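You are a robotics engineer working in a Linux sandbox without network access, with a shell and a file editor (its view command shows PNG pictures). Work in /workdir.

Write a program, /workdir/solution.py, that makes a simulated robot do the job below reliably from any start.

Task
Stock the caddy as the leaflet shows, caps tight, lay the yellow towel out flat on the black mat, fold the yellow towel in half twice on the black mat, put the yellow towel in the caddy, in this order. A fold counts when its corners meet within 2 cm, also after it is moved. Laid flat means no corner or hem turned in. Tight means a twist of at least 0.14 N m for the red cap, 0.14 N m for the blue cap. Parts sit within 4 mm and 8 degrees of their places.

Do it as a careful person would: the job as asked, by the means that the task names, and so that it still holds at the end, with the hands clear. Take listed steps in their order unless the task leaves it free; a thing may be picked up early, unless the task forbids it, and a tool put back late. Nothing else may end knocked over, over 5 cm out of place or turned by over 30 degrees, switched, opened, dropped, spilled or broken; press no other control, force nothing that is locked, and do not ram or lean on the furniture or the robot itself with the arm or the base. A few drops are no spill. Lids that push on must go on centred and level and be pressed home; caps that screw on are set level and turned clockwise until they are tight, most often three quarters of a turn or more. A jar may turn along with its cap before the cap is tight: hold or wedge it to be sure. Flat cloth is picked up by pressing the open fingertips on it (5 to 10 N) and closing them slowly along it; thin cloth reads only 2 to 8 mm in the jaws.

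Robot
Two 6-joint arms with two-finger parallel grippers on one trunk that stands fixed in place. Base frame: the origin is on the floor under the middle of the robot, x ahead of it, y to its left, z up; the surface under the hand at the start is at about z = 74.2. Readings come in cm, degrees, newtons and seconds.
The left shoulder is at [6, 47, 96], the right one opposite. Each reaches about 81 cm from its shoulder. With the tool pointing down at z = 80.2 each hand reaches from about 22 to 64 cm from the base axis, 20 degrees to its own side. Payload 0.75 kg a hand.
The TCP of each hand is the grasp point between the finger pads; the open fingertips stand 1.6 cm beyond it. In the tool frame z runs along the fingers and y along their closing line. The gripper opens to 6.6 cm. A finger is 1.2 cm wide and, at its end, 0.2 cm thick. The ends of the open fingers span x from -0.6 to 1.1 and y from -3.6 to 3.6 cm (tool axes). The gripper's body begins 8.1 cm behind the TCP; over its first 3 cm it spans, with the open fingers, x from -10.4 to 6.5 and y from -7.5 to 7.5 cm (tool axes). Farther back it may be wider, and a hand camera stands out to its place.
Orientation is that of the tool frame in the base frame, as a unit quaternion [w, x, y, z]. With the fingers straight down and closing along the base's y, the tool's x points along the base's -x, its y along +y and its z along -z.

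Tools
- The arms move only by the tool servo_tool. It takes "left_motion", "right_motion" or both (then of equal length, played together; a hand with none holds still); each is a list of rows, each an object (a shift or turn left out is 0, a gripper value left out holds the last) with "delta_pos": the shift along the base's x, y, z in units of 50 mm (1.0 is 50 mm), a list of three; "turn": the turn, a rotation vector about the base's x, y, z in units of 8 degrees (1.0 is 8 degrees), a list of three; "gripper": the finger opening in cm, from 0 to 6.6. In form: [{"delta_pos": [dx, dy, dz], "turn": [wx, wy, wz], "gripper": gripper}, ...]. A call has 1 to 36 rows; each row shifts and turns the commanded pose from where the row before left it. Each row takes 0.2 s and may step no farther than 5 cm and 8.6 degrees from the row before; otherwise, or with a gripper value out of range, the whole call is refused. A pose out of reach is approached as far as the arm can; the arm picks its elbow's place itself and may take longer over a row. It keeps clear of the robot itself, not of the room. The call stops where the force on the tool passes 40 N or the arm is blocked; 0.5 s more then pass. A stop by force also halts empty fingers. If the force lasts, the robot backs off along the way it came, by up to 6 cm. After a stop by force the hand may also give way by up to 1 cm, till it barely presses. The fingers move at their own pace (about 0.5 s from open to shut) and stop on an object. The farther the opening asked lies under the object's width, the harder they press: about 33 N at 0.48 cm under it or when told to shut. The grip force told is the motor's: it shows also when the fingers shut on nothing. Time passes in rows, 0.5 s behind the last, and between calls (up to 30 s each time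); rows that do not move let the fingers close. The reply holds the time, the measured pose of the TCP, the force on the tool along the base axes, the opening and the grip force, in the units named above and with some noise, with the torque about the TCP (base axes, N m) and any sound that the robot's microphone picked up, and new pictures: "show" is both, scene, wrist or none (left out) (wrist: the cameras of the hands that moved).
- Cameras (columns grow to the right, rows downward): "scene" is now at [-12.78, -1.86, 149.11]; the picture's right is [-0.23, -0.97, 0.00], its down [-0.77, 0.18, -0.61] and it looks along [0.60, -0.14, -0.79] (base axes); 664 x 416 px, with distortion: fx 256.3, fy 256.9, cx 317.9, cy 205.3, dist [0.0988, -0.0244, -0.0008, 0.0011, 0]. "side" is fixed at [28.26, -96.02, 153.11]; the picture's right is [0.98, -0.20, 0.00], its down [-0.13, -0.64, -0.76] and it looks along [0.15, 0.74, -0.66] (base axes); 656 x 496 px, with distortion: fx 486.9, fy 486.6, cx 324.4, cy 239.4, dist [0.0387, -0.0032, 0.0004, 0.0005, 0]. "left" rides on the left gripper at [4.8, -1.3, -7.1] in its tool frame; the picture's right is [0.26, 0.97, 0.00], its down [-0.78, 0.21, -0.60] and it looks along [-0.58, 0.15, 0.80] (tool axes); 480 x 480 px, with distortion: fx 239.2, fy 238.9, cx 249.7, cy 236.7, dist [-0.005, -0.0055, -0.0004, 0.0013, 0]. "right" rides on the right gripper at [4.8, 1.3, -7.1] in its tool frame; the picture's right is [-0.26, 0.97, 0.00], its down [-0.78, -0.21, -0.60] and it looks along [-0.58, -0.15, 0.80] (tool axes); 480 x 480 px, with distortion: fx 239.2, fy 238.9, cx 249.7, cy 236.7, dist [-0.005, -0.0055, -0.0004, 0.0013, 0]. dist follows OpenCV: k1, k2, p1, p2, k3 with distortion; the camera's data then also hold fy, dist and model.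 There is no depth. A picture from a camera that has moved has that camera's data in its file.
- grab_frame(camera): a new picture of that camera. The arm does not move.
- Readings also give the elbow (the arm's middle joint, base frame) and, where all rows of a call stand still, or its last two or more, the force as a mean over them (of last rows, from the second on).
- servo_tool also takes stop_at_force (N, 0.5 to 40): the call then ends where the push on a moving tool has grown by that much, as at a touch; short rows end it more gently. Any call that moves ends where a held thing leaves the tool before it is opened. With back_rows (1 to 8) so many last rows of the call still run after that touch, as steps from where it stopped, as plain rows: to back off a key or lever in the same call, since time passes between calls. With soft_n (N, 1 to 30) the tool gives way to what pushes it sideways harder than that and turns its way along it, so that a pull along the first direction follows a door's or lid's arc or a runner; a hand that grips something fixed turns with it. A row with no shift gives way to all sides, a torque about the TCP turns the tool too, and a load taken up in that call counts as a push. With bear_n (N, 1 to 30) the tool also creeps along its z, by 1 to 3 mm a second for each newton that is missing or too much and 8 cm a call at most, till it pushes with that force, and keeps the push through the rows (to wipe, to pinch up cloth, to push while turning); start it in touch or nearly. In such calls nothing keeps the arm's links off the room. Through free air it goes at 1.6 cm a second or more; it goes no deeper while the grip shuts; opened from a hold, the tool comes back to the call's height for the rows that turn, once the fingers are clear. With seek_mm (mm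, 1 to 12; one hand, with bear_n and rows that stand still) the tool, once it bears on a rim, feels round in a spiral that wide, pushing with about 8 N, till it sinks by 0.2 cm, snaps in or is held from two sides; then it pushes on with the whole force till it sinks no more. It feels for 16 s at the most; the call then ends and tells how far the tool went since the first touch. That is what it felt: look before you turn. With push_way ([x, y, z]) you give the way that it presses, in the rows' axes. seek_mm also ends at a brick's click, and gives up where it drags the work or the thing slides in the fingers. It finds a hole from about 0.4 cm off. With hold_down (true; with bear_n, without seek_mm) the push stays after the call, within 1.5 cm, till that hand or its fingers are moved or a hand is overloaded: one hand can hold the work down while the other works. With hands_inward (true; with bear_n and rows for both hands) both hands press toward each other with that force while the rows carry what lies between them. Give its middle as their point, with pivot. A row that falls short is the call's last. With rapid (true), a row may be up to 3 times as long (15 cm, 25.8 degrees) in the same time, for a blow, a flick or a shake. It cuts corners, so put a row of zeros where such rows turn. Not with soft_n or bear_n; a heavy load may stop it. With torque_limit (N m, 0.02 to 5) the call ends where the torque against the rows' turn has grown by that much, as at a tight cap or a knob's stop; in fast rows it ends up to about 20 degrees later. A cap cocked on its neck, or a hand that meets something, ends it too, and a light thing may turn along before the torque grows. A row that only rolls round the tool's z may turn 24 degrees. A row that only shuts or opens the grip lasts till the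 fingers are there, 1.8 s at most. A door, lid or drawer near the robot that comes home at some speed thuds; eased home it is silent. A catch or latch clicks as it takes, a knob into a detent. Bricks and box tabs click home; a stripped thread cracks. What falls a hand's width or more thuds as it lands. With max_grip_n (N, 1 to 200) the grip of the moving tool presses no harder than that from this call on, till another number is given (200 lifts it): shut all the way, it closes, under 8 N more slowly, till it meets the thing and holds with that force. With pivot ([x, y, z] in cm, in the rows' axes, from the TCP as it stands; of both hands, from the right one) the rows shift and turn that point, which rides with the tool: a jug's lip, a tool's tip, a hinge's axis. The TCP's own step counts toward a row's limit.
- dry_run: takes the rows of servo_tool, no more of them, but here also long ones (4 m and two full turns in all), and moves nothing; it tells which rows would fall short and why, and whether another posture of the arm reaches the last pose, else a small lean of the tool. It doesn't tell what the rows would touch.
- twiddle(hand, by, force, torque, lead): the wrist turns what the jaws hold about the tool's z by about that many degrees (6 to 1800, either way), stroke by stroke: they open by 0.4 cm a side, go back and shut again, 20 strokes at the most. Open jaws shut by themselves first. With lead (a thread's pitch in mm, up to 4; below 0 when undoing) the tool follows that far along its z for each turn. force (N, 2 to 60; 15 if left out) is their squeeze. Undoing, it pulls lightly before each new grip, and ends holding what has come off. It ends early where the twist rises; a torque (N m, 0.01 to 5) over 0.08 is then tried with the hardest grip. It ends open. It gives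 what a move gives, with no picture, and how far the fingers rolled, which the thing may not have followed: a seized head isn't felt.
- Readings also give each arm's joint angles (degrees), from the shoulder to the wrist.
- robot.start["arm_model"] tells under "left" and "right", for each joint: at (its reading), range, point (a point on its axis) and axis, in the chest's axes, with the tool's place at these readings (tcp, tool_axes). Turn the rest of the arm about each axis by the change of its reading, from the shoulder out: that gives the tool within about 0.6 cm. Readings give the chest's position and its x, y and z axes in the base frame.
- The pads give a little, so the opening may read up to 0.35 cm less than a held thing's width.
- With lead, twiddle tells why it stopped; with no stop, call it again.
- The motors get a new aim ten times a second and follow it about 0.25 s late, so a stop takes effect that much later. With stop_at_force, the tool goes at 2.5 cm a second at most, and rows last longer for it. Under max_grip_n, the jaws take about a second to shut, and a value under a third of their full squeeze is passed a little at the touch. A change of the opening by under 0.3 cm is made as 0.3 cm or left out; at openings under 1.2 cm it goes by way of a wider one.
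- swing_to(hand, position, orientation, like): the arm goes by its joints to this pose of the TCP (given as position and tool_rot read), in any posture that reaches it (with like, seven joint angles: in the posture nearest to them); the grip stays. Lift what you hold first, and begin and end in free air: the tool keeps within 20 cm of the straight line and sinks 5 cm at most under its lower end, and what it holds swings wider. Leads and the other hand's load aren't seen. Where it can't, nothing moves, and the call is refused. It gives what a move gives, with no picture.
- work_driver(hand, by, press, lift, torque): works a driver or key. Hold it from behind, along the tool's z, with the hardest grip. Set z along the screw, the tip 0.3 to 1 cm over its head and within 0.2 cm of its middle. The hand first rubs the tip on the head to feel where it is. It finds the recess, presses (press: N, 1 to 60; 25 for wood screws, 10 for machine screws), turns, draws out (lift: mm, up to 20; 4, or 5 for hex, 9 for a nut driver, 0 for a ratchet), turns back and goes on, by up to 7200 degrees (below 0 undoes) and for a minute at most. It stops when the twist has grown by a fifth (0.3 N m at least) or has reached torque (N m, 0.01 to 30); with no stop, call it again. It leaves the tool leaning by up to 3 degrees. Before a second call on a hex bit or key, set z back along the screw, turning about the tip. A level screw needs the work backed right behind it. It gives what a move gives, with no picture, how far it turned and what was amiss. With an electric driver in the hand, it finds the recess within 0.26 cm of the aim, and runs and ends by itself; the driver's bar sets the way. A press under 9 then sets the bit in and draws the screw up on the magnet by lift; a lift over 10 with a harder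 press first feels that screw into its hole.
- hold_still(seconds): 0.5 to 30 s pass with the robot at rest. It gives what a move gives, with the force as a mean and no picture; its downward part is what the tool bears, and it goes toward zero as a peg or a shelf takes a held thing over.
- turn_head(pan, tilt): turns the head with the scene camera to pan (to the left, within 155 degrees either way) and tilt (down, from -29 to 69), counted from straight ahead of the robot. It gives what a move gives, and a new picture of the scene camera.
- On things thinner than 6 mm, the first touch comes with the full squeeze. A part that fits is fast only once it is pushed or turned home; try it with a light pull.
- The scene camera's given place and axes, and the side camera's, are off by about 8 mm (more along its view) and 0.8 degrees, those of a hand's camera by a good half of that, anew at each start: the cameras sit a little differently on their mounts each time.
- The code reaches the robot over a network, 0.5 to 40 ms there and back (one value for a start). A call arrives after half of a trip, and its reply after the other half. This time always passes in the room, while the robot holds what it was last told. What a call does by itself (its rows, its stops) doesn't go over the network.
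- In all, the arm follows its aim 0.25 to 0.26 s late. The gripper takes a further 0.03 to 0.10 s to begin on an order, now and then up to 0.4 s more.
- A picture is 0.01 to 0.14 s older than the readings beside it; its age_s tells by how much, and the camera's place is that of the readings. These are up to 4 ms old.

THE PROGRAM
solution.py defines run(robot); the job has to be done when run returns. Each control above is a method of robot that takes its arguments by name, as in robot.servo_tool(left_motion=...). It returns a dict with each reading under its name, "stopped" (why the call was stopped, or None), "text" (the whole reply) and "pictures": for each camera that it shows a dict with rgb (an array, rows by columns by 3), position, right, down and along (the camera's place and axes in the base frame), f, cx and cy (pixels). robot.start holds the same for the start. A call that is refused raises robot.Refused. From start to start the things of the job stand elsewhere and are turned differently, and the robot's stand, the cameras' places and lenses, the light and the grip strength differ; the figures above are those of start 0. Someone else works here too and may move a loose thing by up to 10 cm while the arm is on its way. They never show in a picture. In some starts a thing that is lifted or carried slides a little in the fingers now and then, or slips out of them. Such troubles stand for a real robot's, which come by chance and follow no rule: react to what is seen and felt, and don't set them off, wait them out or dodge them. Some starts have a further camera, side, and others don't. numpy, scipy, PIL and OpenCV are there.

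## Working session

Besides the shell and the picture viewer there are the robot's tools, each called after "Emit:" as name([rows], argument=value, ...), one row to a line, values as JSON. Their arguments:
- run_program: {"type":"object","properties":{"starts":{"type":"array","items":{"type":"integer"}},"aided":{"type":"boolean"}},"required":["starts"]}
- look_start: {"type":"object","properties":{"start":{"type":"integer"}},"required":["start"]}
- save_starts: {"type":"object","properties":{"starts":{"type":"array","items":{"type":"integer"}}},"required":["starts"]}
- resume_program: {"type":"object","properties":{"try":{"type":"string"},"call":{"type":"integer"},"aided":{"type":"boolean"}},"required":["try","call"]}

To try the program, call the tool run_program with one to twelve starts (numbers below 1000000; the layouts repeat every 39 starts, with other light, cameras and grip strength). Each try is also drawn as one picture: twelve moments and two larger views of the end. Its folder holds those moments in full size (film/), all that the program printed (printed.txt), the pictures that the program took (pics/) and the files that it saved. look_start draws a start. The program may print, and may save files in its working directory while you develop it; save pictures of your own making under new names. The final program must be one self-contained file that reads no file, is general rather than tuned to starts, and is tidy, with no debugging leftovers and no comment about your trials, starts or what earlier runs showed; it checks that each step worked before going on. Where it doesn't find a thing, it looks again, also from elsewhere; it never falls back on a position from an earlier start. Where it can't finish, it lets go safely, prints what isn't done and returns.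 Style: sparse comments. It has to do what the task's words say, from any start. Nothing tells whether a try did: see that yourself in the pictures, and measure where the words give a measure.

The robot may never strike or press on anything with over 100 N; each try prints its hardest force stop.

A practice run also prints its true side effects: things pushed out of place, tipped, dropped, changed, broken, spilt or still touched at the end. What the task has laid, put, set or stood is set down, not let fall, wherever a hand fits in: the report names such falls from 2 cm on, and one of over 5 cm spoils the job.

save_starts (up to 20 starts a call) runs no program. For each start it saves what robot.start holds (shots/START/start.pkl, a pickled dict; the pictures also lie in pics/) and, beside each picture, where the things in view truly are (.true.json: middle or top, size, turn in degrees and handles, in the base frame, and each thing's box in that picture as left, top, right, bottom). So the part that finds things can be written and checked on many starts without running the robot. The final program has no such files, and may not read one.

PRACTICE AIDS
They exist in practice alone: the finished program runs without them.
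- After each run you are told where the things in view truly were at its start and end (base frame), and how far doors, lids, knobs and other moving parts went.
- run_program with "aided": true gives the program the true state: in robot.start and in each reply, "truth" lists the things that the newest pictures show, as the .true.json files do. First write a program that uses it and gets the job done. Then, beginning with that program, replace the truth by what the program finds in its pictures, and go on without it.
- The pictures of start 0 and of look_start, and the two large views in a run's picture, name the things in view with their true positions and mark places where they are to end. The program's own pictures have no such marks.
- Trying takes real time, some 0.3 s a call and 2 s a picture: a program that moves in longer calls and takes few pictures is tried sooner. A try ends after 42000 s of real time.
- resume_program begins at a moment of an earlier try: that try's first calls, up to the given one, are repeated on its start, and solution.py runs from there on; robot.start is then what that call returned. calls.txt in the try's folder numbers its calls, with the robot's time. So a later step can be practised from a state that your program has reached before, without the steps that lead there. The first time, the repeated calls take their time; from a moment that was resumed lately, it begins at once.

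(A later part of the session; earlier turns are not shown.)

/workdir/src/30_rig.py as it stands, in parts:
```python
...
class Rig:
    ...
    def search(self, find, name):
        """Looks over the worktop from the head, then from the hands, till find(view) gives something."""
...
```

View /workdir/v/a.png

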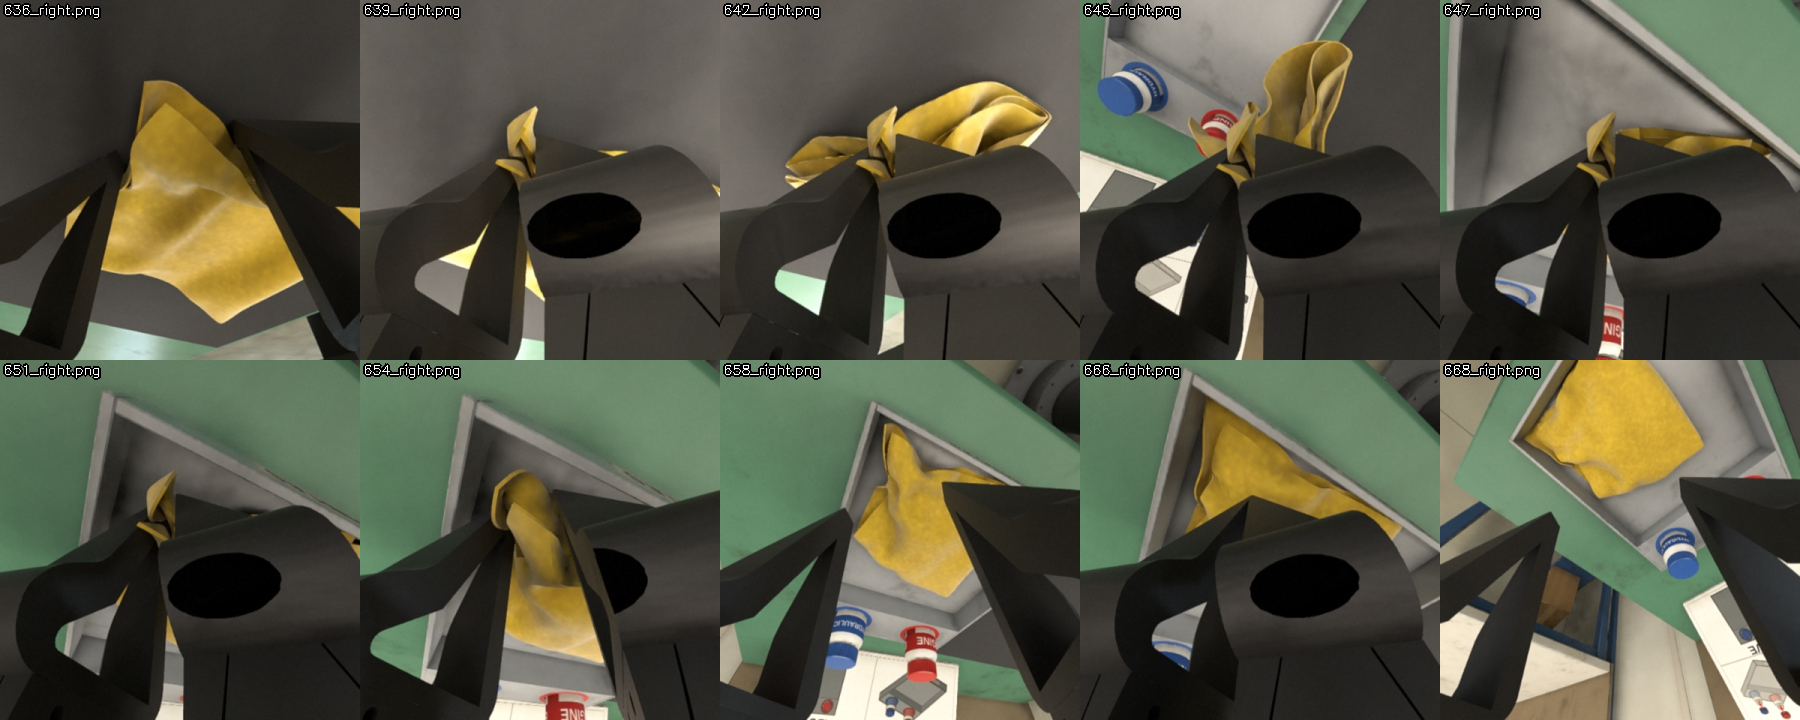

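```bash
cd /workdir
cat dev/t69.py; python3 dev/t69.py 051 | cut -c1-170 | head -150
```

```text
import sys,re,json,glob,numpy as np,itertools
np.set_printoptions(precision=1,suppress=True,linewidth=200)
def own(l):
    m=re.search(r'own (\[\[.*\]\])',l); return np.array(json.loads(m.group(1))) if m else None
f=lambda v:'(%4.1f %4.1f)'%(v[0],v[1])
for d in sorted(glob.glob(f'runs/{sys.argv[1]}_start*'),key=lambda s:int(s.split('start')[1])):
    if len(sys.argv)>2 and d.split('start')[1] not in sys.argv[2:]: continue
    L=open(d+'/notes.txt').read().split('\n'); ends=[i for i,l in enumerate(L) if ' ends ' in l]
    print('==',d)
    for e,nxt in zip(ends,ends[1:]+[len(L)]):
        nx=[i for i in range(e,len(L)) if '@survey' in L[i]][0]
        c=own(L[nx]); o=np.argsort(c[:,0]); near,far=o[:2],o[2:]
        ov=own(L[max(i for i in range(e) if '@over' in L[i])]); key=lambda k:ov[k,2]
        near=sorted(near,key=key); far=sorted(far,key=key); order=[far[0],far[1],near[1],near[0]]
        two=False
        for l in L[nx:nxt]:
            w=l.split()
            if len(w)<2: continue
            if w[1]=='@end': two=True
            if w[1] in('FAIL','LATE'): print('   ',l[:100]); continue
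            if w[1] not in('@survey','@creased','@peeled','@end','@sight','@rim','@patted','@stowed','@hang'): continue
            c=own(l)[order]
            if w[1]=='@peeled': print(f'  {w[0]:>4} peeled vis {w[2]} z {c[2:,2]-74} L3-L4 {f(c[2]-c[3])}'); continue
            if not two or w[1]=='@end': print(f'  {w[0]:>4} {w[1]:9} L1 {f(c[0])} L2-L1 {f(c[1]-c[0])} L3-L4 {f(c[2]-c[3])}',l.split('open')[0].split(w[1])[1][:60] if w[1]=='@end' else ''); continue
            sp=max(np.linalg.norm((a-b)[:2]) for a,b in itertools.combinations(c,2)); x=''
            if w[1]=='@sight':
                t,u=[np.array(list(map(float,s.split()))) for s in re.findall(r'\[([-\d. ]+)\]',l)[:2]]; x=f'top-L4 {f(t-c[3])} outer-L1 {f(u-c[0])}'
            if w[1]=='@patted' : continue
            print(f'  {w[0]:>4} {w[1]:9} {sp:.1f} L1 {f(c[0])} {f(c[1]-c[0])}{f(c[2]-c[0])}{f(c[3]-c[0])} z{c[:,2].max()-74:.1f} {x}')
== runs/051_start1
   628 @survey   L1 (62.1 -18.5) L2-L1 (-1.9  0.9) L3-L4 (-1.0 -1.0) 
   665 @creased  L1 (62.2 -18.4) L2-L1 (-1.7  1.0) L3-L4 (-0.7 -1.1) 
   678 peeled vis 0.91 z [7.  0.6] L3-L4 ( 3.1  4.1)
   709 peeled vis 0.70 z [6.4 0.6] L3-L4 ( 2.1  4.0)
   738 peeled vis 0.55 z [7.3 0.6] L3-L4 ( 1.7  4.3)
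    754 FAIL the lower corner doesn't come into the fingers
== runs/051_start2
   636 @survey   L1 (61.9 -19.2) L2-L1 ( 0.2  0.4) L3-L4 ( 0.5  1.2) 
   668 @creased  L1 (61.9 -19.2) L2-L1 ( 0.4  0.3) L3-L4 ( 0.4  1.2) 
   681 peeled vis 0.99 z [7.4 0.3] L3-L4 ( 5.5  3.9)
   711 peeled vis 0.70 z [8.7 0.3] L3-L4 ( 3.1  4.3)
   741 peeled vis 0.00 z [7.7 7.6] L3-L4 ( 1.2  0.0)
   760 @end      L1 (49.6 -20.7) L2-L1 (-2.6 -3.1) L3-L4 ( 1.0  0.1)  [50.53 -21.37 74.40] [4.76 2.55 0.00] [46.27 -18.83 74.40] 
   778 @sight    3.9 L1 (49.6 -20.9) (-2.6 -2.9)(-0.5 -0.8)(-2.4 -1.2) z2.0 top-L4 (-0.6  0.4) outer-L1 (-2.5 -2.9)
   790 @sight    3.5 L1 (49.7 -21.0) (-2.0 -2.7)( 0.8 -0.6)(-1.6 -1.1) z1.8 top-L4 (-0.4  0.4) outer-L1 ( 1.3 -2.3)
   803 @sight    4.8 L1 (49.6 -20.8) (-1.8 -2.8)( 2.4 -0.4)( 0.5 -0.4) z2.2 top-L4 (-0.5  0.7) outer-L1 ( 2.3 -0.4)
   816 @sight    4.7 L1 (49.7 -20.9) (-1.9 -2.9)( 2.2 -0.7)( 0.4 -1.4) z1.5 top-L4 (-0.3  0.4) outer-L1 ( 2.4 -1.1)
   818 @survey   4.7 L1 (49.7 -20.9) (-1.9 -2.9)( 2.2 -0.7)( 0.4 -1.4) z1.5 
   857 @sight    4.3 L1 (49.6 -20.9) (-1.8 -2.9)( 2.0 -0.8)(-0.1 -1.5) z1.4 top-L4 (-0.6  0.6) outer-L1 ( 2.1 -2.2)
   872 @hang     6.9 L1 (29.3 -42.4) (-2.6  3.7)(-6.7  1.8)(-6.0  2.8) z11.7 
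   875 @rim      8.7 L1 (33.6 -46.1) (-3.8  4.4)(-8.2  2.9)(-7.4  3.7) z2.3 
   884 @sight    4.4 L1 (33.2 -47.5) (-2.0  0.6)(-4.0 -1.8)(-3.2 -0.8) z1.7 top-L4 (-0.2 -0.9) outer-L1 (-1.8  0.2)
   908 @sight    4.4 L1 (33.2 -47.5) (-1.9  0.7)(-4.0 -1.8)(-3.1 -0.6) z1.7 top-L4 (-0.2 -1.1) outer-L1 (-1.6  0.3)
   912 @stowed   4.4 L1 (33.2 -47.5) (-1.9  0.7)(-4.0 -1.8)(-3.1 -0.6) z1.7 
== runs/051_start4
   475 @survey   L1 (62.2 -18.7) L2-L1 (-0.4  0.6) L3-L4 ( 0.3 -1.1) 
   507 @creased  L1 (62.2 -18.7) L2-L1 (-0.3  0.5) L3-L4 ( 0.4 -0.7) 
   520 peeled vis 0.00 z [6.6 6.9] L3-L4 (-1.2 -0.2)
   539 @end      L1 (50.3 -19.1) L2-L1 (-0.9 -0.2) L3-L4 (-1.2  0.0)  [50.59 -19.34 74.40] [3.26 2.62 0.00] [47.69 -16.98 74.40] 
   557 @sight    2.1 L1 (50.3 -19.1) (-0.8 -0.3)( 0.9 -1.5)(-1.2 -1.1) z1.9 top-L4 (-0.1  0.0) outer-L1 ( 0.8 -1.5)
   569 @sight    2.9 L1 (50.3 -19.1) (-0.8 -0.3)( 1.7 -1.7)( 0.0 -1.1) z1.1 top-L4 (-0.1  0.1) outer-L1 ( 1.7 -1.6)
   571 @survey   2.9 L1 (50.3 -19.1) (-0.8 -0.3)( 1.7 -1.7)( 0.0 -1.1) z1.1 
   610 @sight    3.0 L1 (50.3 -19.0) (-0.8 -0.2)( 1.8 -1.6)(-0.2 -1.2) z1.1 top-L4 (-0.3  0.0) outer-L1 ( 1.3 -1.9)
   625 @hang     2.5 L1 (24.9 -31.5) (-0.9  0.4)(-2.2  1.2)(-0.8  1.5) z12.0 
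   628 @rim      5.4 L1 (29.1 -37.0) (-2.0  1.9)(-3.9  3.7)(-2.4  3.7) z4.2 
   637 @sight    3.2 L1 (30.8 -41.0) (-1.0 -0.8)(-2.7  1.7)(-1.1  2.2) z1.3 top-L4 (-1.4 -0.8) outer-L1 (-2.2  2.0)
   661 @sight    3.3 L1 (30.9 -41.1) (-0.9 -0.7)(-2.8  1.8)(-1.4  2.3) z1.3 top-L4 (-1.2 -0.9) outer-L1 (-2.1  2.2)
   665 @stowed   3.3 L1 (30.9 -41.1) (-0.9 -0.7)(-2.8  1.8)(-1.4  2.3) z1.3 
== runs/051_start5
   473 @survey   L1 (62.5 -18.4) L2-L1 (-0.4  0.3) L3-L4 ( 0.5 -0.2) 
   505 @creased  L1 (62.5 -18.4) L2-L1 (-0.2  0.3) L3-L4 ( 0.8  0.3) 
   518 peeled vis 0.00 z [8.9 7.4] L3-L4 ( 0.1  2.0)
   537 @end      L1 (49.9 -21.6) L2-L1 (-0.1  0.3) L3-L4 ( 0.1  0.7)  [49.95 -21.85 74.40] [3.37 2.59 0.00] [46.98 -19.46 74.40] 
   555 @sight    6.0 L1 (49.9 -21.6) ( 0.0  0.2)( 1.2 -0.7)(-4.7  0.4) z2.7 top-L4 ( 0.9 -0.0) outer-L1 ( 1.0 -1.1)
   567 @sight    2.3 L1 (49.9 -21.6) ( 0.2  0.3)( 1.8 -1.4)( 0.4 -1.2) z2.5 top-L4 (-1.0 -0.3) outer-L1 ( 1.9 -1.6)
   577 @sight    2.3 L1 (49.9 -21.6) ( 0.1  0.3)( 1.7 -1.3)( 0.2 -0.8) z2.7 top-L4 (-1.2 -0.1) outer-L1 ( 1.8 -1.6)
   579 @survey   2.3 L1 (49.9 -21.6) ( 0.1  0.3)( 1.7 -1.3)( 0.2 -0.8) z2.7 
   618 @sight    2.2 L1 (49.9 -21.6) ( 0.1  0.3)( 1.7 -1.2)( 0.3 -0.9) z2.6 top-L4 (-1.7  0.4) outer-L1 ( 1.3 -1.7)
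   634 @hang     4.5 L1 (27.0 -41.4) (-1.7  1.5)(-2.7  1.7)(-3.4  3.0) z12.0 
   637 @rim      5.4 L1 (30.5 -45.9) (-1.0  2.0)(-3.6  3.1)(-2.8  4.6) z4.0 
   646 @sight    3.3 L1 (35.7 -47.2) (-1.4  0.7)(-1.7  2.5)(-1.0  3.1) z1.3 top-L4 (-0.0 -1.0) outer-L1 (-2.7  2.0)
   670 @sight    3.8 L1 (36.3 -47.4) (-2.1  1.0)(-2.2  2.7)(-1.6  3.4) z1.8 top-L4 ( 0.2 -1.0) outer-L1 (-3.3  2.4)
   674 @stowed   3.8 L1 (36.3 -47.4) (-2.1  1.0)(-2.2  2.7)(-1.6  3.4) z1.8 
== runs/051_start9
   471 @survey   L1 (61.6 -22.6) L2-L1 (-0.2  1.0) L3-L4 ( 0.3  0.5) 
   508 @creased  L1 (61.6 -22.6) L2-L1 (-0.1  0.9) L3-L4 ( 0.3  0.5) 
   521 peeled vis 0.00 z [9.3 8.4] L3-L4 ( 1.2  2.2)
   540 @end      L1 (50.0 -24.7) L2-L1 (-1.5 -0.6) L3-L4 ( 0.9  1.7)  [50.07 -25.42 74.40] [3.23 2.42 0.00] [47.33 -23.09 74.40] 
    541 FAIL the left hand can't reach that far
== runs/051_start10
   635 @survey   L1 (62.7 -17.7) L2-L1 ( 0.0  0.0) L3-L4 (-0.6  0.4) 
   667 @creased  L1 (62.7 -17.7) L2-L1 ( 0.0  0.1) L3-L4 (-0.4  0.6) 
   680 peeled vis 0.00 z [8.5 7.5] L3-L4 ( 0.3  0.6)
   699 @end      L1 (50.8 -18.1) L2-L1 (-2.2 -1.9) L3-L4 ( 0.6 -0.2)  [51.76 -19.72 74.40] [3.32 2.75 0.00] [48.68 -17.38 74.40] 
   717 @sight    3.7 L1 (50.8 -18.1) (-2.2 -2.1)( 1.4 -1.2)(-2.1 -2.0) z2.1 top-L4 (-0.5 -0.4) outer-L1 ( 1.4 -1.5)
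   729 @sight    4.2 L1 (50.8 -18.1) (-2.1 -2.2)( 2.0 -1.1)(-1.4 -1.9) z1.8 top-L4 (-0.2 -0.2) outer-L1 ( 1.5 -2.0)
   742 @sight    5.4 L1 (50.8 -18.1) (-1.5 -1.9)( 3.6  0.0)( 0.4 -1.2) z1.5 top-L4 ( 0.0 -0.0) outer-L1 ( 3.5 -1.7)
   744 @survey   5.4 L1 (50.8 -18.1) (-1.5 -1.9)( 3.6  0.0)( 0.4 -1.2) z1.5 
   783 @sight    5.0 L1 (50.8 -18.1) (-1.2 -1.1)( 3.6  0.3)( 0.2 -0.9) z1.7 top-L4 (-0.6 -0.3) outer-L1 ( 3.3 -1.2)
   798 @hang     5.7 L1 (23.6 -32.8) (-0.8  3.1)(-4.9 -0.8)(-2.7  2.5) z13.3 
   801 @rim      5.7 L1 (26.5 -37.3) (-0.3  4.0)(-4.2 -0.2)(-1.9  3.1) z3.7 
   810 @sight    4.7 L1 (30.5 -41.7) ( 0.9  2.8)(-3.1  0.3)(-0.8  1.9) z1.8 top-L4 (-1.7 -2.4) outer-L1 ( 0.3  1.6)
   834 @sight    4.5 L1 (29.4 -39.7) ( 2.0  0.7)(-2.0 -1.3)( 0.4 -0.1) z2.5 top-L4 (-1.6 -1.9) outer-L1 ( 0.5 -0.1)
   838 @stowed   4.5 L1 (29.4 -39.7) ( 2.0  0.7)(-2.0 -1.3)( 0.4 -0.1) z2.5 
== runs/051_start20
   444 @survey   L1 (62.8 -21.2) L2-L1 (-0.3 -0.1) L3-L4 (-0.1  0.0) 
   476 @creased  L1 (62.8 -21.2) L2-L1 ( 0.0  0.1) L3-L4 ( 0.3  0.4) 
   489 peeled vis 0.00 z [9.2 6.7] L3-L4 ( 0.3  0.9)
   508 @end      L1 (49.8 -24.5) L2-L1 ( 0.0  0.0) L3-L4 ( 0.3 -0.4)  [50.71 -24.19 74.40] [3.23 2.77 0.00] [47.62 -21.95 74.40] 
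   526 @sight    1.7 L1 (49.8 -24.6) ( 0.1  0.1)( 1.2 -0.2)(-0.5 -0.4) z2.2 top-L4 (-0.1  0.8) outer-L1 ( 1.9  0.2)
   538 @sight    1.8 L1 (49.8 -24.6) ( 0.2  0.1)( 1.7 -0.7)( 1.5 -0.7) z1.4 top-L4 ( 0.2  0.5) outer-L1 ( 2.4 -0.4)
   550 @sight    1.2 L1 (49.8 -24.6) ( 0.1  0.2)( 0.7 -0.8)(-0.4 -0.9) z1.9 top-L4 ( 0.0  0.7) outer-L1 ( 1.7 -0.4)
   559 @sight    1.3 L1 (49.8 -24.6) ( 0.1  0.2)( 1.1 -0.7)( 0.5 -0.5) z2.1 top-L4 ( 0.0  0.7) outer-L1 ( 1.9 -0.2)
   561 @survey   1.3 L1 (49.8 -24.6) ( 0.1  0.2)( 1.1 -0.7)( 0.5 -0.5) z2.1 
   600 @sight    1.4 L1 (49.7 -24.7) ( 0.1  0.1)( 1.2 -0.8)( 0.2 -1.1) z1.5 top-L4 ( 0.0  0.6) outer-L1 ( 1.9 -0.6)
   616 @hang     5.9 L1 (27.1 -49.2) (-1.3  1.8)(-2.2  3.6)(-2.7  5.3) z12.6 
   619 @rim      6.5 L1 (30.6 -53.0) (-1.2  1.8)(-1.4  3.1)(-3.2  5.7) z3.3 
   628 @sight    3.2 L1 (34.0 -53.3) ( 0.4  1.2)(-0.2  2.4)( 1.1  3.0) z1.3 top-L4 ( 0.8 -1.1) outer-L1 (-0.2  1.5)
   652 @sight    3.2 L1 (34.3 -53.1) ( 0.0  1.5)(-0.4  2.6)( 0.5  3.2) z1.1 top-L4 ( 0.6 -1.6) outer-L1 (-0.6  2.2)
   656 @stowed   3.2 L1 (34.3 -53.1) ( 0.0  1.5)(-0.4  2.6)( 0.5  3.2) z1.1 
== runs/051_start21
   567 @survey   L1 (62.1 -20.3) L2-L1 ( 0.1  2.3) L3-L4 ( 0.7  0.5) 
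   599 @creased  L1 (62.1 -20.3) L2-L1 ( 0.5  2.1) L3-L4 ( 0.9  0.6) 
   612 peeled vis 0.00 z [8.  7.5] L3-L4 ( 0.4  1.5)
   631 @end      L1 (50.3 -21.4) L2-L1 (-0.2  0.9) L3-L4 ( 0.4  1.0)  [51.29 -20.70 74.40] [3.28 2.54 0.00] [48.41 -18.36 74.40] 
   649 @sight    1.6 L1 (50.3 -21.4) (-0.1  0.6)( 0.6  1.5)(-0.6  1.1) z2.2 top-L4 (-0.4  0.9) outer-L1 ( 0.7  0.7)
   661 @sight    1.8 L1 (50.4 -21.4) (-0.2  0.4)( 1.3  1.3)( 0.5  0.6) z1.4 top-L4 (-0.1  0.7) outer-L1 ( 1.5  0.5)
   663 @survey   1.8 L1 (50.4 -21.4) (-0.2  0.4)( 1.3  1.3)( 0.5  0.6) z1.4 
   702 @sight    1.5 L1 (50.4 -21.4) (-0.2  0.4)( 0.9  1.2)( 0.1  0.5) z1.4 top-L4 (-0.2  0.8) outer-L1 ( 1.1  0.4)
   717 @hang     5.3 L1 (28.3 -32.0) (-4.0 -0.8)(-5.3 -0.5)(-5.3  0.7) z10.7 
   720 @rim      7.6 L1 (31.9 -36.7) (-4.5  2.3)(-5.6  0.4)(-6.8  3.5) z2.8 
   729 @sight    5.2 L1 (30.7 -37.6) (-3.2 -3.2)(-2.7 -4.5)(-2.4 -2.1) z1.9 top-L4 ( 0.5 -0.8) outer-L1 (-2.8 -3.2)
   753 @sight    5.3 L1 (30.7 -37.6) (-3.2 -3.3)(-2.7 -4.6)(-2.3 -2.3) z2.0 top-L4 ( 0.4 -1.0) outer-L1 ( 0.2 -0.2)
   757 @stowed   5.3 L1 (30.7 -37.6) (-3.2 -3.3)(-2.7 -4.6)(-2.3 -2.3) z2.0 
== runs/051_start26
   496 @survey   L1 (64.4 -17.4) L2-L1 (-0.6  0.1) L3-L4 (-0.3 -0.5) 
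   522 @creased  L1 (64.4 -17.4) L2-L1 (-0.6  0.1) L3-L4 (-0.2 -0.1) 
   535 peeled vis 0.00 z [7.2 7.5] L3-L4 (-0.1 -0.6)
   554 @end      L1 (50.3 -19.8) L2-L1 (-0.9 -0.2) L3-L4 (-0.4 -0.2)  [51.38 -19.86 74.40] [3.36 2.71 0.00] [48.37 -17.42 74.40] 
   573 @sight    2.8 L1 (50.3 -19.8) (-0.9 -0.2)( 1.6 -1.4)(-0.4 -1.5) z1.2 top-L4 ( 0.3 -0.1) outer-L1 ( 2.1 -1.8)
   585 @sight    3.3 L1 (50.3 -19.8) (-0.8 -0.2)( 2.3 -1.4)( 1.2 -1.3) z1.1 top-L4 ( 0.4 -0.3) outer-L1 ( 3.0 -1.5)
   597 @sight    2.9 L1 (50.3 -19.8) (-1.0 -0.2)( 1.7 -1.2)( 0.4 -0.8) z1.0 top-L4 ( 0.4 -0.1) outer-L1 ( 2.3 -1.2)
   610 @sight    2.9 L1 (50.3 -19.8) (-1.0 -0.2)( 1.7 -1.2)( 0.7 -0.5) z1.1 top-L4 ( 0.5 -0.2) outer-L1 ( 2.4 -1.3)
   612 @survey   2.9 L1 (50.3 -19.8) (-1.0 -0.2)( 1.7 -1.2)( 0.7 -0.5) z1.1 
   651 @sight    3.0 L1 (50.3 -19.8) (-0.9 -0.2)( 1.9 -1.2)( 0.9 -0.7) z1.0 top-L4 ( 0.3 -0.4) outer-L1 ( 2.1 -1.5)
   667 @hang     2.8 L1 (30.2 -41.2) (-0.3  0.6)(-1.9  1.4)(-0.3  2.8) z11.5 
   670 @rim      5.0 L1 (34.6 -45.2) (-0.9  0.1)(-3.7  3.3)(-1.6  4.0) z2.5 
   679 @sight    3.2 L1 (37.0 -50.2) (-0.5  0.9)(-2.8  1.5)(-0.9  3.0) z3.1 top-L4 ( 0.9 -0.9) outer-L1 (-1.8  2.2)
   703 @sight    3.8 L1 (37.1 -50.6) (-1.1  0.9)(-3.1  2.0)(-1.0  3.7) z1.3 top-L4 ( 0.4 -0.4) outer-L1 (-2.2  3.2)
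   707 @stowed   3.8 L1 (37.1 -50.6) (-1.1  0.9)(-3.1  2.0)(-1.0  3.7) z1.3 
== runs/051_start27
   460 @survey   L1 (62.4 -18.6) L2-L1 (-0.4 -0.3) L3-L4 ( 1.0  0.3) 
   492 @creased  L1 (62.4 -18.6) L2-L1 ( 0.0  0.0) L3-L4 ( 1.3  0.7) 
   505 peeled vis 0.00 z [8.4 7.2] L3-L4 ( 0.9  0.6)
   524 @end      L1 (50.7 -19.2) L2-L1 (-0.9 -0.2) L3-L4 ( 1.0 -0.8)  [50.84 -19.10 74.40] [3.30 2.65 0.00] [47.94 -16.65 74.40] 
   542 @sight    3.2 L1 (50.7 -19.2) (-0.3 -0.2)( 0.4 -0.5)(-2.6  0.5) z3.1 top-L4 (-0.5  0.7) outer-L1 ( 0.5 -0.2)
   554 @sight    1.5 L1 (50.7 -19.2) (-0.1 -0.2)( 0.8 -0.5)(-0.7 -0.7) z1.9 top-L4 ( 0.9  0.6) outer-L1 ( 0.8 -0.3)
   556 @survey   1.5 L1 (50.7 -19.2) (-0.1 -0.2)( 0.8 -0.5)(-0.7 -0.7) z1.9 
   595 @sight    1.5 L1 (50.7 -19.2) (-0.1 -0.2)( 0.5 -0.6)(-1.0 -0.7) z1.9 top-L4 (-0.8  1.1) outer-L1 ( 0.5 -0.2)
   610 @hang     4.8 L1 (27.6 -31.6) (-2.6  0.4)(-3.8  0.6)(-4.4  2.0) z11.2 
   613 @rim      6.1 L1 (30.9 -35.0) (-2.6  0.7)(-4.3  0.6)(-5.3  3.0) z3.7 
   622 @sight    4.5 L1 (31.6 -39.3) (-2.6 -1.6)(-3.3 -3.1)(-3.3 -1.3) z2.1 top-L4 ( 0.1 -1.1) outer-L1 (-3.2 -0.5)
   646 @sight    4.2 L1 (31.3 -39.8) (-2.9 -1.0)(-3.3 -2.6)(-2.9 -0.4) z2.5 top-L4 ( 0.2 -1.3) outer-L1 (-3.2 -0.1)
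   650 @stowed   4.2 L1 (31.3 -39.8) (-2.9 -1.0)(-3.3 -2.6)(-2.9 -0.4) z2.5 
== runs/051_start29
   652 @survey   L1 (65.0 -17.0) L2-L1 ( 0.9  0.1) L3-L4 (-1.0  0.2) 
   678 @creased  L1 (65.3 -17.0) L2-L1 ( 0.7  0.3) L3-L4 (-0.6  0.3) 
   691 peeled vis 0.00 z [9.3 8.4] L3-L4 ( 0.3  0.0)
   710 @end      L1 (49.5 -18.6) L2-L1 ( 0.2  0.3) L3-L4 ( 0.3 -0.5)  [51.81 -18.80 74.40] [3.55 2.94 0.00] [48.41 -16.38 74.40] 
   728 @sight    2.3 L1 (50.1 -18.6) (-0.3  0.1)( 2.0  0.5)( 0.2 -0.1) z1.6 top-L4 (-0.4 -0.0) outer-L1 ( 1.6 -0.5)
   740 @sight    2.9 L1 (50.9 -18.6) (-0.9 -0.1)( 2.0  0.3)( 0.3 -0.5) z0.7 top-L4 ( 0.3 -0.3) outer-L1 ( 2.0 -0.8)
   742 @survey   2.9 L1 (50.9 -18.6) (-0.9 -0.1)( 2.0  0.3)( 0.3 -0.5) z0.7 
   781 @sight    2.9 L1 (50.8 -18.6) (-0.9 -0.1)( 2.0  0.3)(-0.7 -0.5) z0.9 top-L4 ( 0.0 -0.0) outer-L1 ( 1.8 -0.6)
   797 @hang     2.8 L1 (27.3 -37.8) ( 1.1  1.3)(-0.5 -0.2)( 0.9  2.2) z11.7 
   800 @rim      2.8 L1 (29.7 -41.1) ( 1.6  1.3)(-0.1 -0.3)( 1.5  2.0) z2.3 
   809 @sight    3.1 L1 (33.2 -45.2) ( 1.8  0.5)(-0.8  0.0)( 1.8  1.7) z1.3 top-L4 (-2.0 -2.4) outer-L1 (-0.7 -0.8)
   833 @sight    2.3 L1 (32.9 -45.1) ( 1.2  0.1)(-0.5 -0.2)( 1.2  1.3) z0.9 top-L4 ( 0.4 -0.4) outer-L1 (-0.4 -0.8)
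   837 @stowed   2.3 L1 (32.9 -45.1) ( 1.2  0.1)(-0.5 -0.2)( 1.2  1.3) z0.9 
== runs/051_start33
```

```bash
cd /workdir; cat > dev/t72.py <<'E'
import sys,re,json,glob,numpy as np,itertools
def own(l):
    m=re.search(r'own (\[\[.*\]\])',l); return np.array(json.loads(m.group(1))) if m else None
f=lambda v:'(%4.1f %4.1f)'%(v[0],v[1])
for d in sorted(glob.glob(f'runs/{sys.argv[1]}_start*'),key=lambda s:int(s.split('start')[1])):
    if len(sys.argv)>2 and d.split('start')[1] not in sys.argv[2:]: continue
    L=open(d+'/notes.txt').read().split('\n'); ends=[i for i,l in enumerate(L) if ' ends ' in l]
    for e,nxt in zip(ends,ends[1:]+[len(L)]):
        nx=[i for i in range(e,len(L)) if '@survey' in L[i]][0]
        c=own(L[nx]); o=np.argsort(c[:,0]); near,far=o[:2],o[2:]
        ov=own(L[max(i for i in range(e) if '@over' in L[i])]); key=lambda k:ov[k,2]
        near=sorted(near,key=key); far=sorted(far,key=key); order=[far[0],far[1],near[1],near[0]]
        s=d[5:]+' '
        for l in L[nx:nxt]:
            w=l.split()
            if len(w)<2 or w[1][0]!='@' or w[1] in('@crease',): continue
            c=own(l)[order]; s+=f'{w[1][1:5]}{f(c[1]-c[0])} '
            if w[1]=='@end': break
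        print(s)
E
python3 dev/t72.py 051; python3 dev/t72.py 042 | cut -c1-200;  python3 dev/t72.py 041 | cut -c1-200; python3 dev/t72.py 048 | cut -c1-200
```

```text
051_start1 surv(-1.9  0.9) crea(-1.7  1.0) shut(-1.7  1.0) peel(-1.7  1.0) down(-1.7  1.0) free(-1.7  1.0) anch(-1.7  1.0) swep(-1.8  0.9) iron(-2.5  0.4) shut(-2.5  0.4) peel(-2.5  0.4) down(-2.5  0.4) free(-2.5  0.4) anch(-2.5  0.4) swep(-2.5  0.4) iron(-2.5  0.4) shut(-2.5  0.4) peel(-2.5  0.4) down(-2.5  0.4) free(-2.5  0.4) anch(-2.5  0.4) swep(-2.5  0.4) iron(-2.5  0.4) 
051_start2 surv( 0.2  0.4) crea( 0.4  0.3) shut( 0.5  0.3) peel( 0.5  0.3) down( 0.5  0.3) free( 0.5  0.3) anch( 0.5  0.3) swep( 0.3  0.1) iron( 0.2  0.0) shut( 0.1  0.0) peel(-0.7 -1.1) down(-1.3 -2.1) free(-1.3 -2.1) anch(-1.3 -2.1) swep(-1.3 -2.1) iron(-1.2 -2.1) shut(-1.3 -2.1) peel(-1.2 -2.1) lean(-1.2 -2.1) shut(-1.2 -2.1) end(-2.6 -3.1) 
051_start4 surv(-0.4  0.6) crea(-0.3  0.5) shut(-0.5  0.2) peel(-0.5  0.2) lean(-0.5  0.2) shut(-0.4  0.1) end(-0.9 -0.2) 
051_start5 surv(-0.4  0.3) crea(-0.2  0.3) shut(-0.1  0.2) peel(-0.1  0.2) lean(-0.1  0.2) shut(-0.1  0.2) end(-0.1  0.3) 
051_start9 surv(-0.2  1.0) crea(-0.1  0.9) shut( 0.0  0.8) peel(-0.7 -0.2) lean(-0.8 -0.4) shut(-0.9 -0.4) end(-1.5 -0.6) 
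051_start10 surv( 0.0  0.0) crea( 0.0  0.1) shut(-0.9 -1.0) peel(-0.9 -1.0) lean(-0.9 -1.0) shut(-0.9 -0.8) end(-2.2 -1.9) 
051_start20 surv(-0.3 -0.1) crea( 0.0  0.1) shut( 0.0  0.1) peel( 0.0  0.1) lean( 0.0  0.1) shut( 0.1  0.2) end( 0.0  0.0) 
051_start21 surv( 0.1  2.3) crea( 0.5  2.1) shut( 0.6  1.8) peel( 0.6  1.8) lean( 0.6  1.8) shut( 0.6  1.8) end(-0.2  0.9) 
051_start26 surv(-0.6  0.1) crea(-0.6  0.1) shut(-0.6  0.1) peel(-0.6  0.1) lean(-0.7 -0.1) shut(-0.6  0.0) end(-0.9 -0.2) 
051_start27 surv(-0.4 -0.3) crea( 0.0  0.0) shut(-0.1 -0.1) peel(-0.1 -0.1) lean(-0.1 -0.1) shut(-0.2  0.0) end(-0.9 -0.2) 
051_start29 surv( 0.9  0.1) crea( 0.7  0.3) shut( 0.7  0.3) peel( 0.7  0.3) lean( 0.7  0.3) shut( 0.4  0.5) end( 0.2  0.3) 
042_start0 surv(-0.7 -0.1) shut(-0.7 -0.1) lift(-0.7 -0.1) lean(-0.7 -0.1) shut(-0.8  0.0) over(-0.8  0.1) over(-0.8  0.1) down(-0.8  0.1) free(-0.8  0.1) down(-0.8  0.1) free(-0.7  0.0) anch(-0.6  0.
042_start1 surv(-0.8  0.7) shut(-1.6 -0.6) lift(-1.6 -0.6) lean(-1.6 -0.6) shut(-1.6 -0.7) over(-3.0 -1.6) over(-3.0 -1.6) down(-2.9 -1.6) free(-2.9 -1.6) down(-2.9 -1.6) free(-2.9 -1.6) anch(-2.9 -1.
042_start2 surv(-0.7 -1.0) shut(-0.8 -1.2) lift(-0.8 -1.2) lean(-0.8 -1.2) shut(-0.8 -1.2) over(-0.9 -1.4) over(-0.9 -1.4) down(-0.7 -1.3) free(-0.7 -1.3) down(-0.7 -0.9) free(-0.6 -1.3) anch(-0.6 -0.
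042_start5 surv(-0.7  1.1) shut(-0.9  0.8) lift(-2.3 -0.7) lean(-2.7 -1.0) shut(-2.7 -1.2) over(-4.6 -2.1) over(-4.6 -2.1) down(-4.6 -2.1) free(-4.6 -2.1) down(-4.6 -2.2) free(-4.6 -2.2) anch(-4.6 -2.
042_start10 surv(-0.1  0.3) shut(-1.1 -1.0) lift(-1.1 -1.5) lean(-1.1 -1.5) shut(-1.3 -1.7) over(-2.2 -2.3) over(-2.2 -2.3) down(-2.2 -2.3) free(-2.2 -2.3) down(-2.2 -2.3) free(-2.2 -2.3) anch(-2.2 -2
042_start11 surv( 0.4  0.5) shut(-2.0 -2.7) lift(-1.9 -2.7) lean(-1.9 -2.7) shut(-1.8 -2.8) over(-2.6 -3.2) over(-2.6 -3.2) down(-2.6 -3.3) free(-2.6 -3.3) down(-2.5 -3.3) free(-2.6 -3.3) anch(-2.6 -3
042_start20 surv( 0.1  0.6) shut( 0.0  0.2) lift(-0.7 -0.8) lean(-0.7 -0.8) shut(-0.7 -0.9) over(-1.2 -1.1) over(-1.1 -1.1) down(-1.1 -1.1) free(-1.1 -1.1) down(-1.1 -1.1) free(-1.2 -1.2) anch(-1.1 -1
042_start29 surv(-0.8  1.6) shut(-1.0  1.2) lift(-1.0  1.2) lean(-1.0  1.2) shut(-1.1  1.2) over(-2.8 -1.2) over(-2.8 -1.2) down(-2.8 -1.2) free(-2.8 -1.2) down(-2.9 -1.2) free(-2.9 -1.2) anch(-2.7 -1
042_start31 surv(-1.3  2.1) shut(-1.3  2.1) lift(-1.3  2.0) lean(-1.3  2.0) shut(-1.5  1.9) over(-1.5  1.8) over(-1.5  1.8) down(-1.5  1.8) free(-1.5  1.8) down(-1.6  1.7) free(-1.6  1.7) anch(-1.6  1
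041_start7 surv( 0.4  0.5) shut( 0.3  0.1) lift( 0.3  0.0) lean( 0.2 -0.2) shut( 0.2 -0.2) over(-2.0 -3.7) over(-2.1 -3.8) down(-2.1 -3.8) free(-2.1 -3.8) down(-2.2 -3.8) free(-2.1 -3.8) anch(-2.0 -3.
041_start9 surv(-0.7  0.8) shut(-0.7  0.8) lift(-0.7  0.8) lean(-0.7  0.8) shut(-0.7  0.8) over(-1.6 -0.2) over(-1.6 -0.2) down(-1.5 -0.1) free(-1.5 -0.1) down(-1.5 -0.1) free(-1.5 -0.1) anch(-1.5 -0.
041_start22 surv(-0.7 -1.4) shut(-0.7 -1.4) lift(-0.9 -1.6) lean(-1.0 -1.7) shut(-1.0 -1.7) over(-3.1 -4.2) over(-3.1 -4.2) down(-3.1 -4.3) free(-3.1 -4.3) down(-3.1 -4.4) free(-3.1 -4.5) anch(-3.1 -4
041_start24 surv(-0.7 -0.4) shut(-0.6 -0.4) lift(-0.5 -0.7) lean(-0.4 -0.8) shut(-0.6 -0.8) over(-2.3 -3.1) over(-2.3 -3.1) down(-2.3 -3.1) free(-2.3 -3.1) down(-2.3 -3.1) free(-2.3 -3.1) anch(-2.3 -3
041_start27 surv(-0.5 -0.4) shut(-0.5 -0.4) lift(-0.5 -0.4) lean(-0.5 -0.4) shut(-0.5 -0.4) over(-0.8 -0.5) over(-0.8 -0.4) down(-0.7 -0.4) free(-0.7 -0.4) down(-0.7 -0.4) free(-0.7 -0.4) anch(-0.7 -0
041_start32 surv(-0.3 -0.6) shut(-0.3 -0.6) lift(-0.3 -0.6) lean(-0.3 -0.6) shut(-0.3 -0.6) over(-2.5 -1.9) over(-2.5 -1.9) down(-2.5 -1.9) free(-2.5 -1.9) down(-2.5 -2.0) free(-2.5 -2.0) anch(-2.5 -2
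041_start33 surv( 0.1  0.3) shut( 0.1  0.3) lift( 0.1  0.3) lean( 0.1  0.3) shut( 0.1  0.3) over( 0.1  0.3) over( 0.1  0.3) down( 0.2  0.3) free( 0.2  0.3) down( 0.2  0.2) free( 0.4  0.1) anch( 0.3  0
041_start34 surv(-0.7 -1.0) shut(-0.7 -1.0) lift(-0.7 -1.0) lean(-0.6 -1.0) shut(-0.7 -1.1) over(-0.9 -1.3) over(-0.9 -1.2) down(-0.9 -1.3) free(-0.9 -1.3) down(-1.0 -1.3) free(-0.9 -1.4) anch(-0.9 -1
041_start35 surv( 0.1 -0.1) shut( 0.0 -0.1) lift( 0.1 -0.1) lean( 0.1 -0.1) shut( 0.0  0.1) over(-0.6 -0.4) over(-0.6 -0.4) down(-0.6 -0.4) free(-0.6 -0.3) down(-0.6 -0.3) free(-0.6 -0.4) anch(-0.6 -0
041_start36 surv(-0.2  0.2) shut(-0.2  0.2) lift(-0.2  0.2) lean(-0.2  0.2) shut(-0.2  0.2) over(-0.3  0.2) over(-0.3  0.2) down(-0.3  0.2) free(-0.3  0.2) down(-0.4  0.2) free(-0.3  0.1) anch(-0.3  0
041_start37 surv(-0.1  0.1) shut(-0.1  0.1) lift(-0.1  0.1) lean(-0.1  0.1) shut(-0.2  0.1) over(-0.3  0.0) over(-0.3  0.0) down(-0.3 -0.1) free(-0.3 -0.1) down(-0.5 -0.1) free(-0.2 -0.3) anch(-0.2 -0
041_start38 surv(-0.1  0.5) shut(-2.0 -2.5) lift(-3.2 -4.0) lean(-3.5 -4.2) shut(-3.5 -4.8) over(-4.1 -5.6) over(-4.1 -5.6) down(-4.1 -5.6) free(-4.1 -5.6) down(-4.2 -5.6) free(-4.1 -5.6) anch(-4.2 -5
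048_start3 surv(-0.5  0.1) shut(-1.6 -1.3) peel(-1.7 -1.4) lean(-1.8 -1.5) shut(-1.9 -1.5) shut(-1.9 -1.5) end(-2.0 -1.3) 
048_start7 surv( 0.0  0.9) shut(-0.1  0.4) peel(-0.2  0.4) lean(-0.2  0.4) shut(-0.2  0.4) end(-0.1  0.4) 
048_start8 surv(-0.1  0.6) shut(-0.1  0.6) peel( 0.1  0.6) lean( 0.1  0.6) shut( 0.0  0.6) end( 0.1  0.6) 
048_start12 surv(-0.5 -0.4) shut(-0.4 -0.4) peel(-0.4 -0.4) lean(-0.4 -0.4) shut(-0.4 -0.4) shut(-0.4 -0.4) end(-0.4 -0.4) 
048_start14 surv(-0.5  0.7) shut(-0.4  0.7) peel(-0.4  0.7) lean(-0.4  0.7) shut(-0.4  0.7) end(-0.3  0.7) 
048_start15 surv(-1.1  0.3) shut(-0.4  0.6) peel(-0.5  0.6) lean(-0.5  0.6) shut(-0.5  0.7) end(-0.4  0.6) 
048_start16 surv(-1.4 -0.1) shut(-1.4 -0.1) peel(-1.4 -0.1) lean(-1.4 -0.1) shut(-1.4 -0.1) end(-1.7  0.0) 
048_start17 surv(-0.6 -3.1) shut(-0.7 -3.0) peel(-0.8 -3.1) lean(-0.8 -3.0) shut(-0.8 -3.0) end(-1.0 -3.2) 
048_start28 surv(-0.9 -2.0) shut(-2.1 -3.2) peel(-2.6 -3.7) lean(-2.9 -3.9) shut(-2.9 -4.0) end(-3.5 -3.9) 
048_start30 surv( 0.1  0.1) shut( 0.2  0.1) peel( 0.3  0.1) lean( 0.3  0.1) shut( 0.2  0.1) end( 0.3  0.1) 
048_start31 surv(-1.4  1.0) shut(-1.4  1.1) peel(-1.4  1.1) lean(-1.4  1.1) shut(-1.4  1.1) end(-1.2  1.3) 
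```

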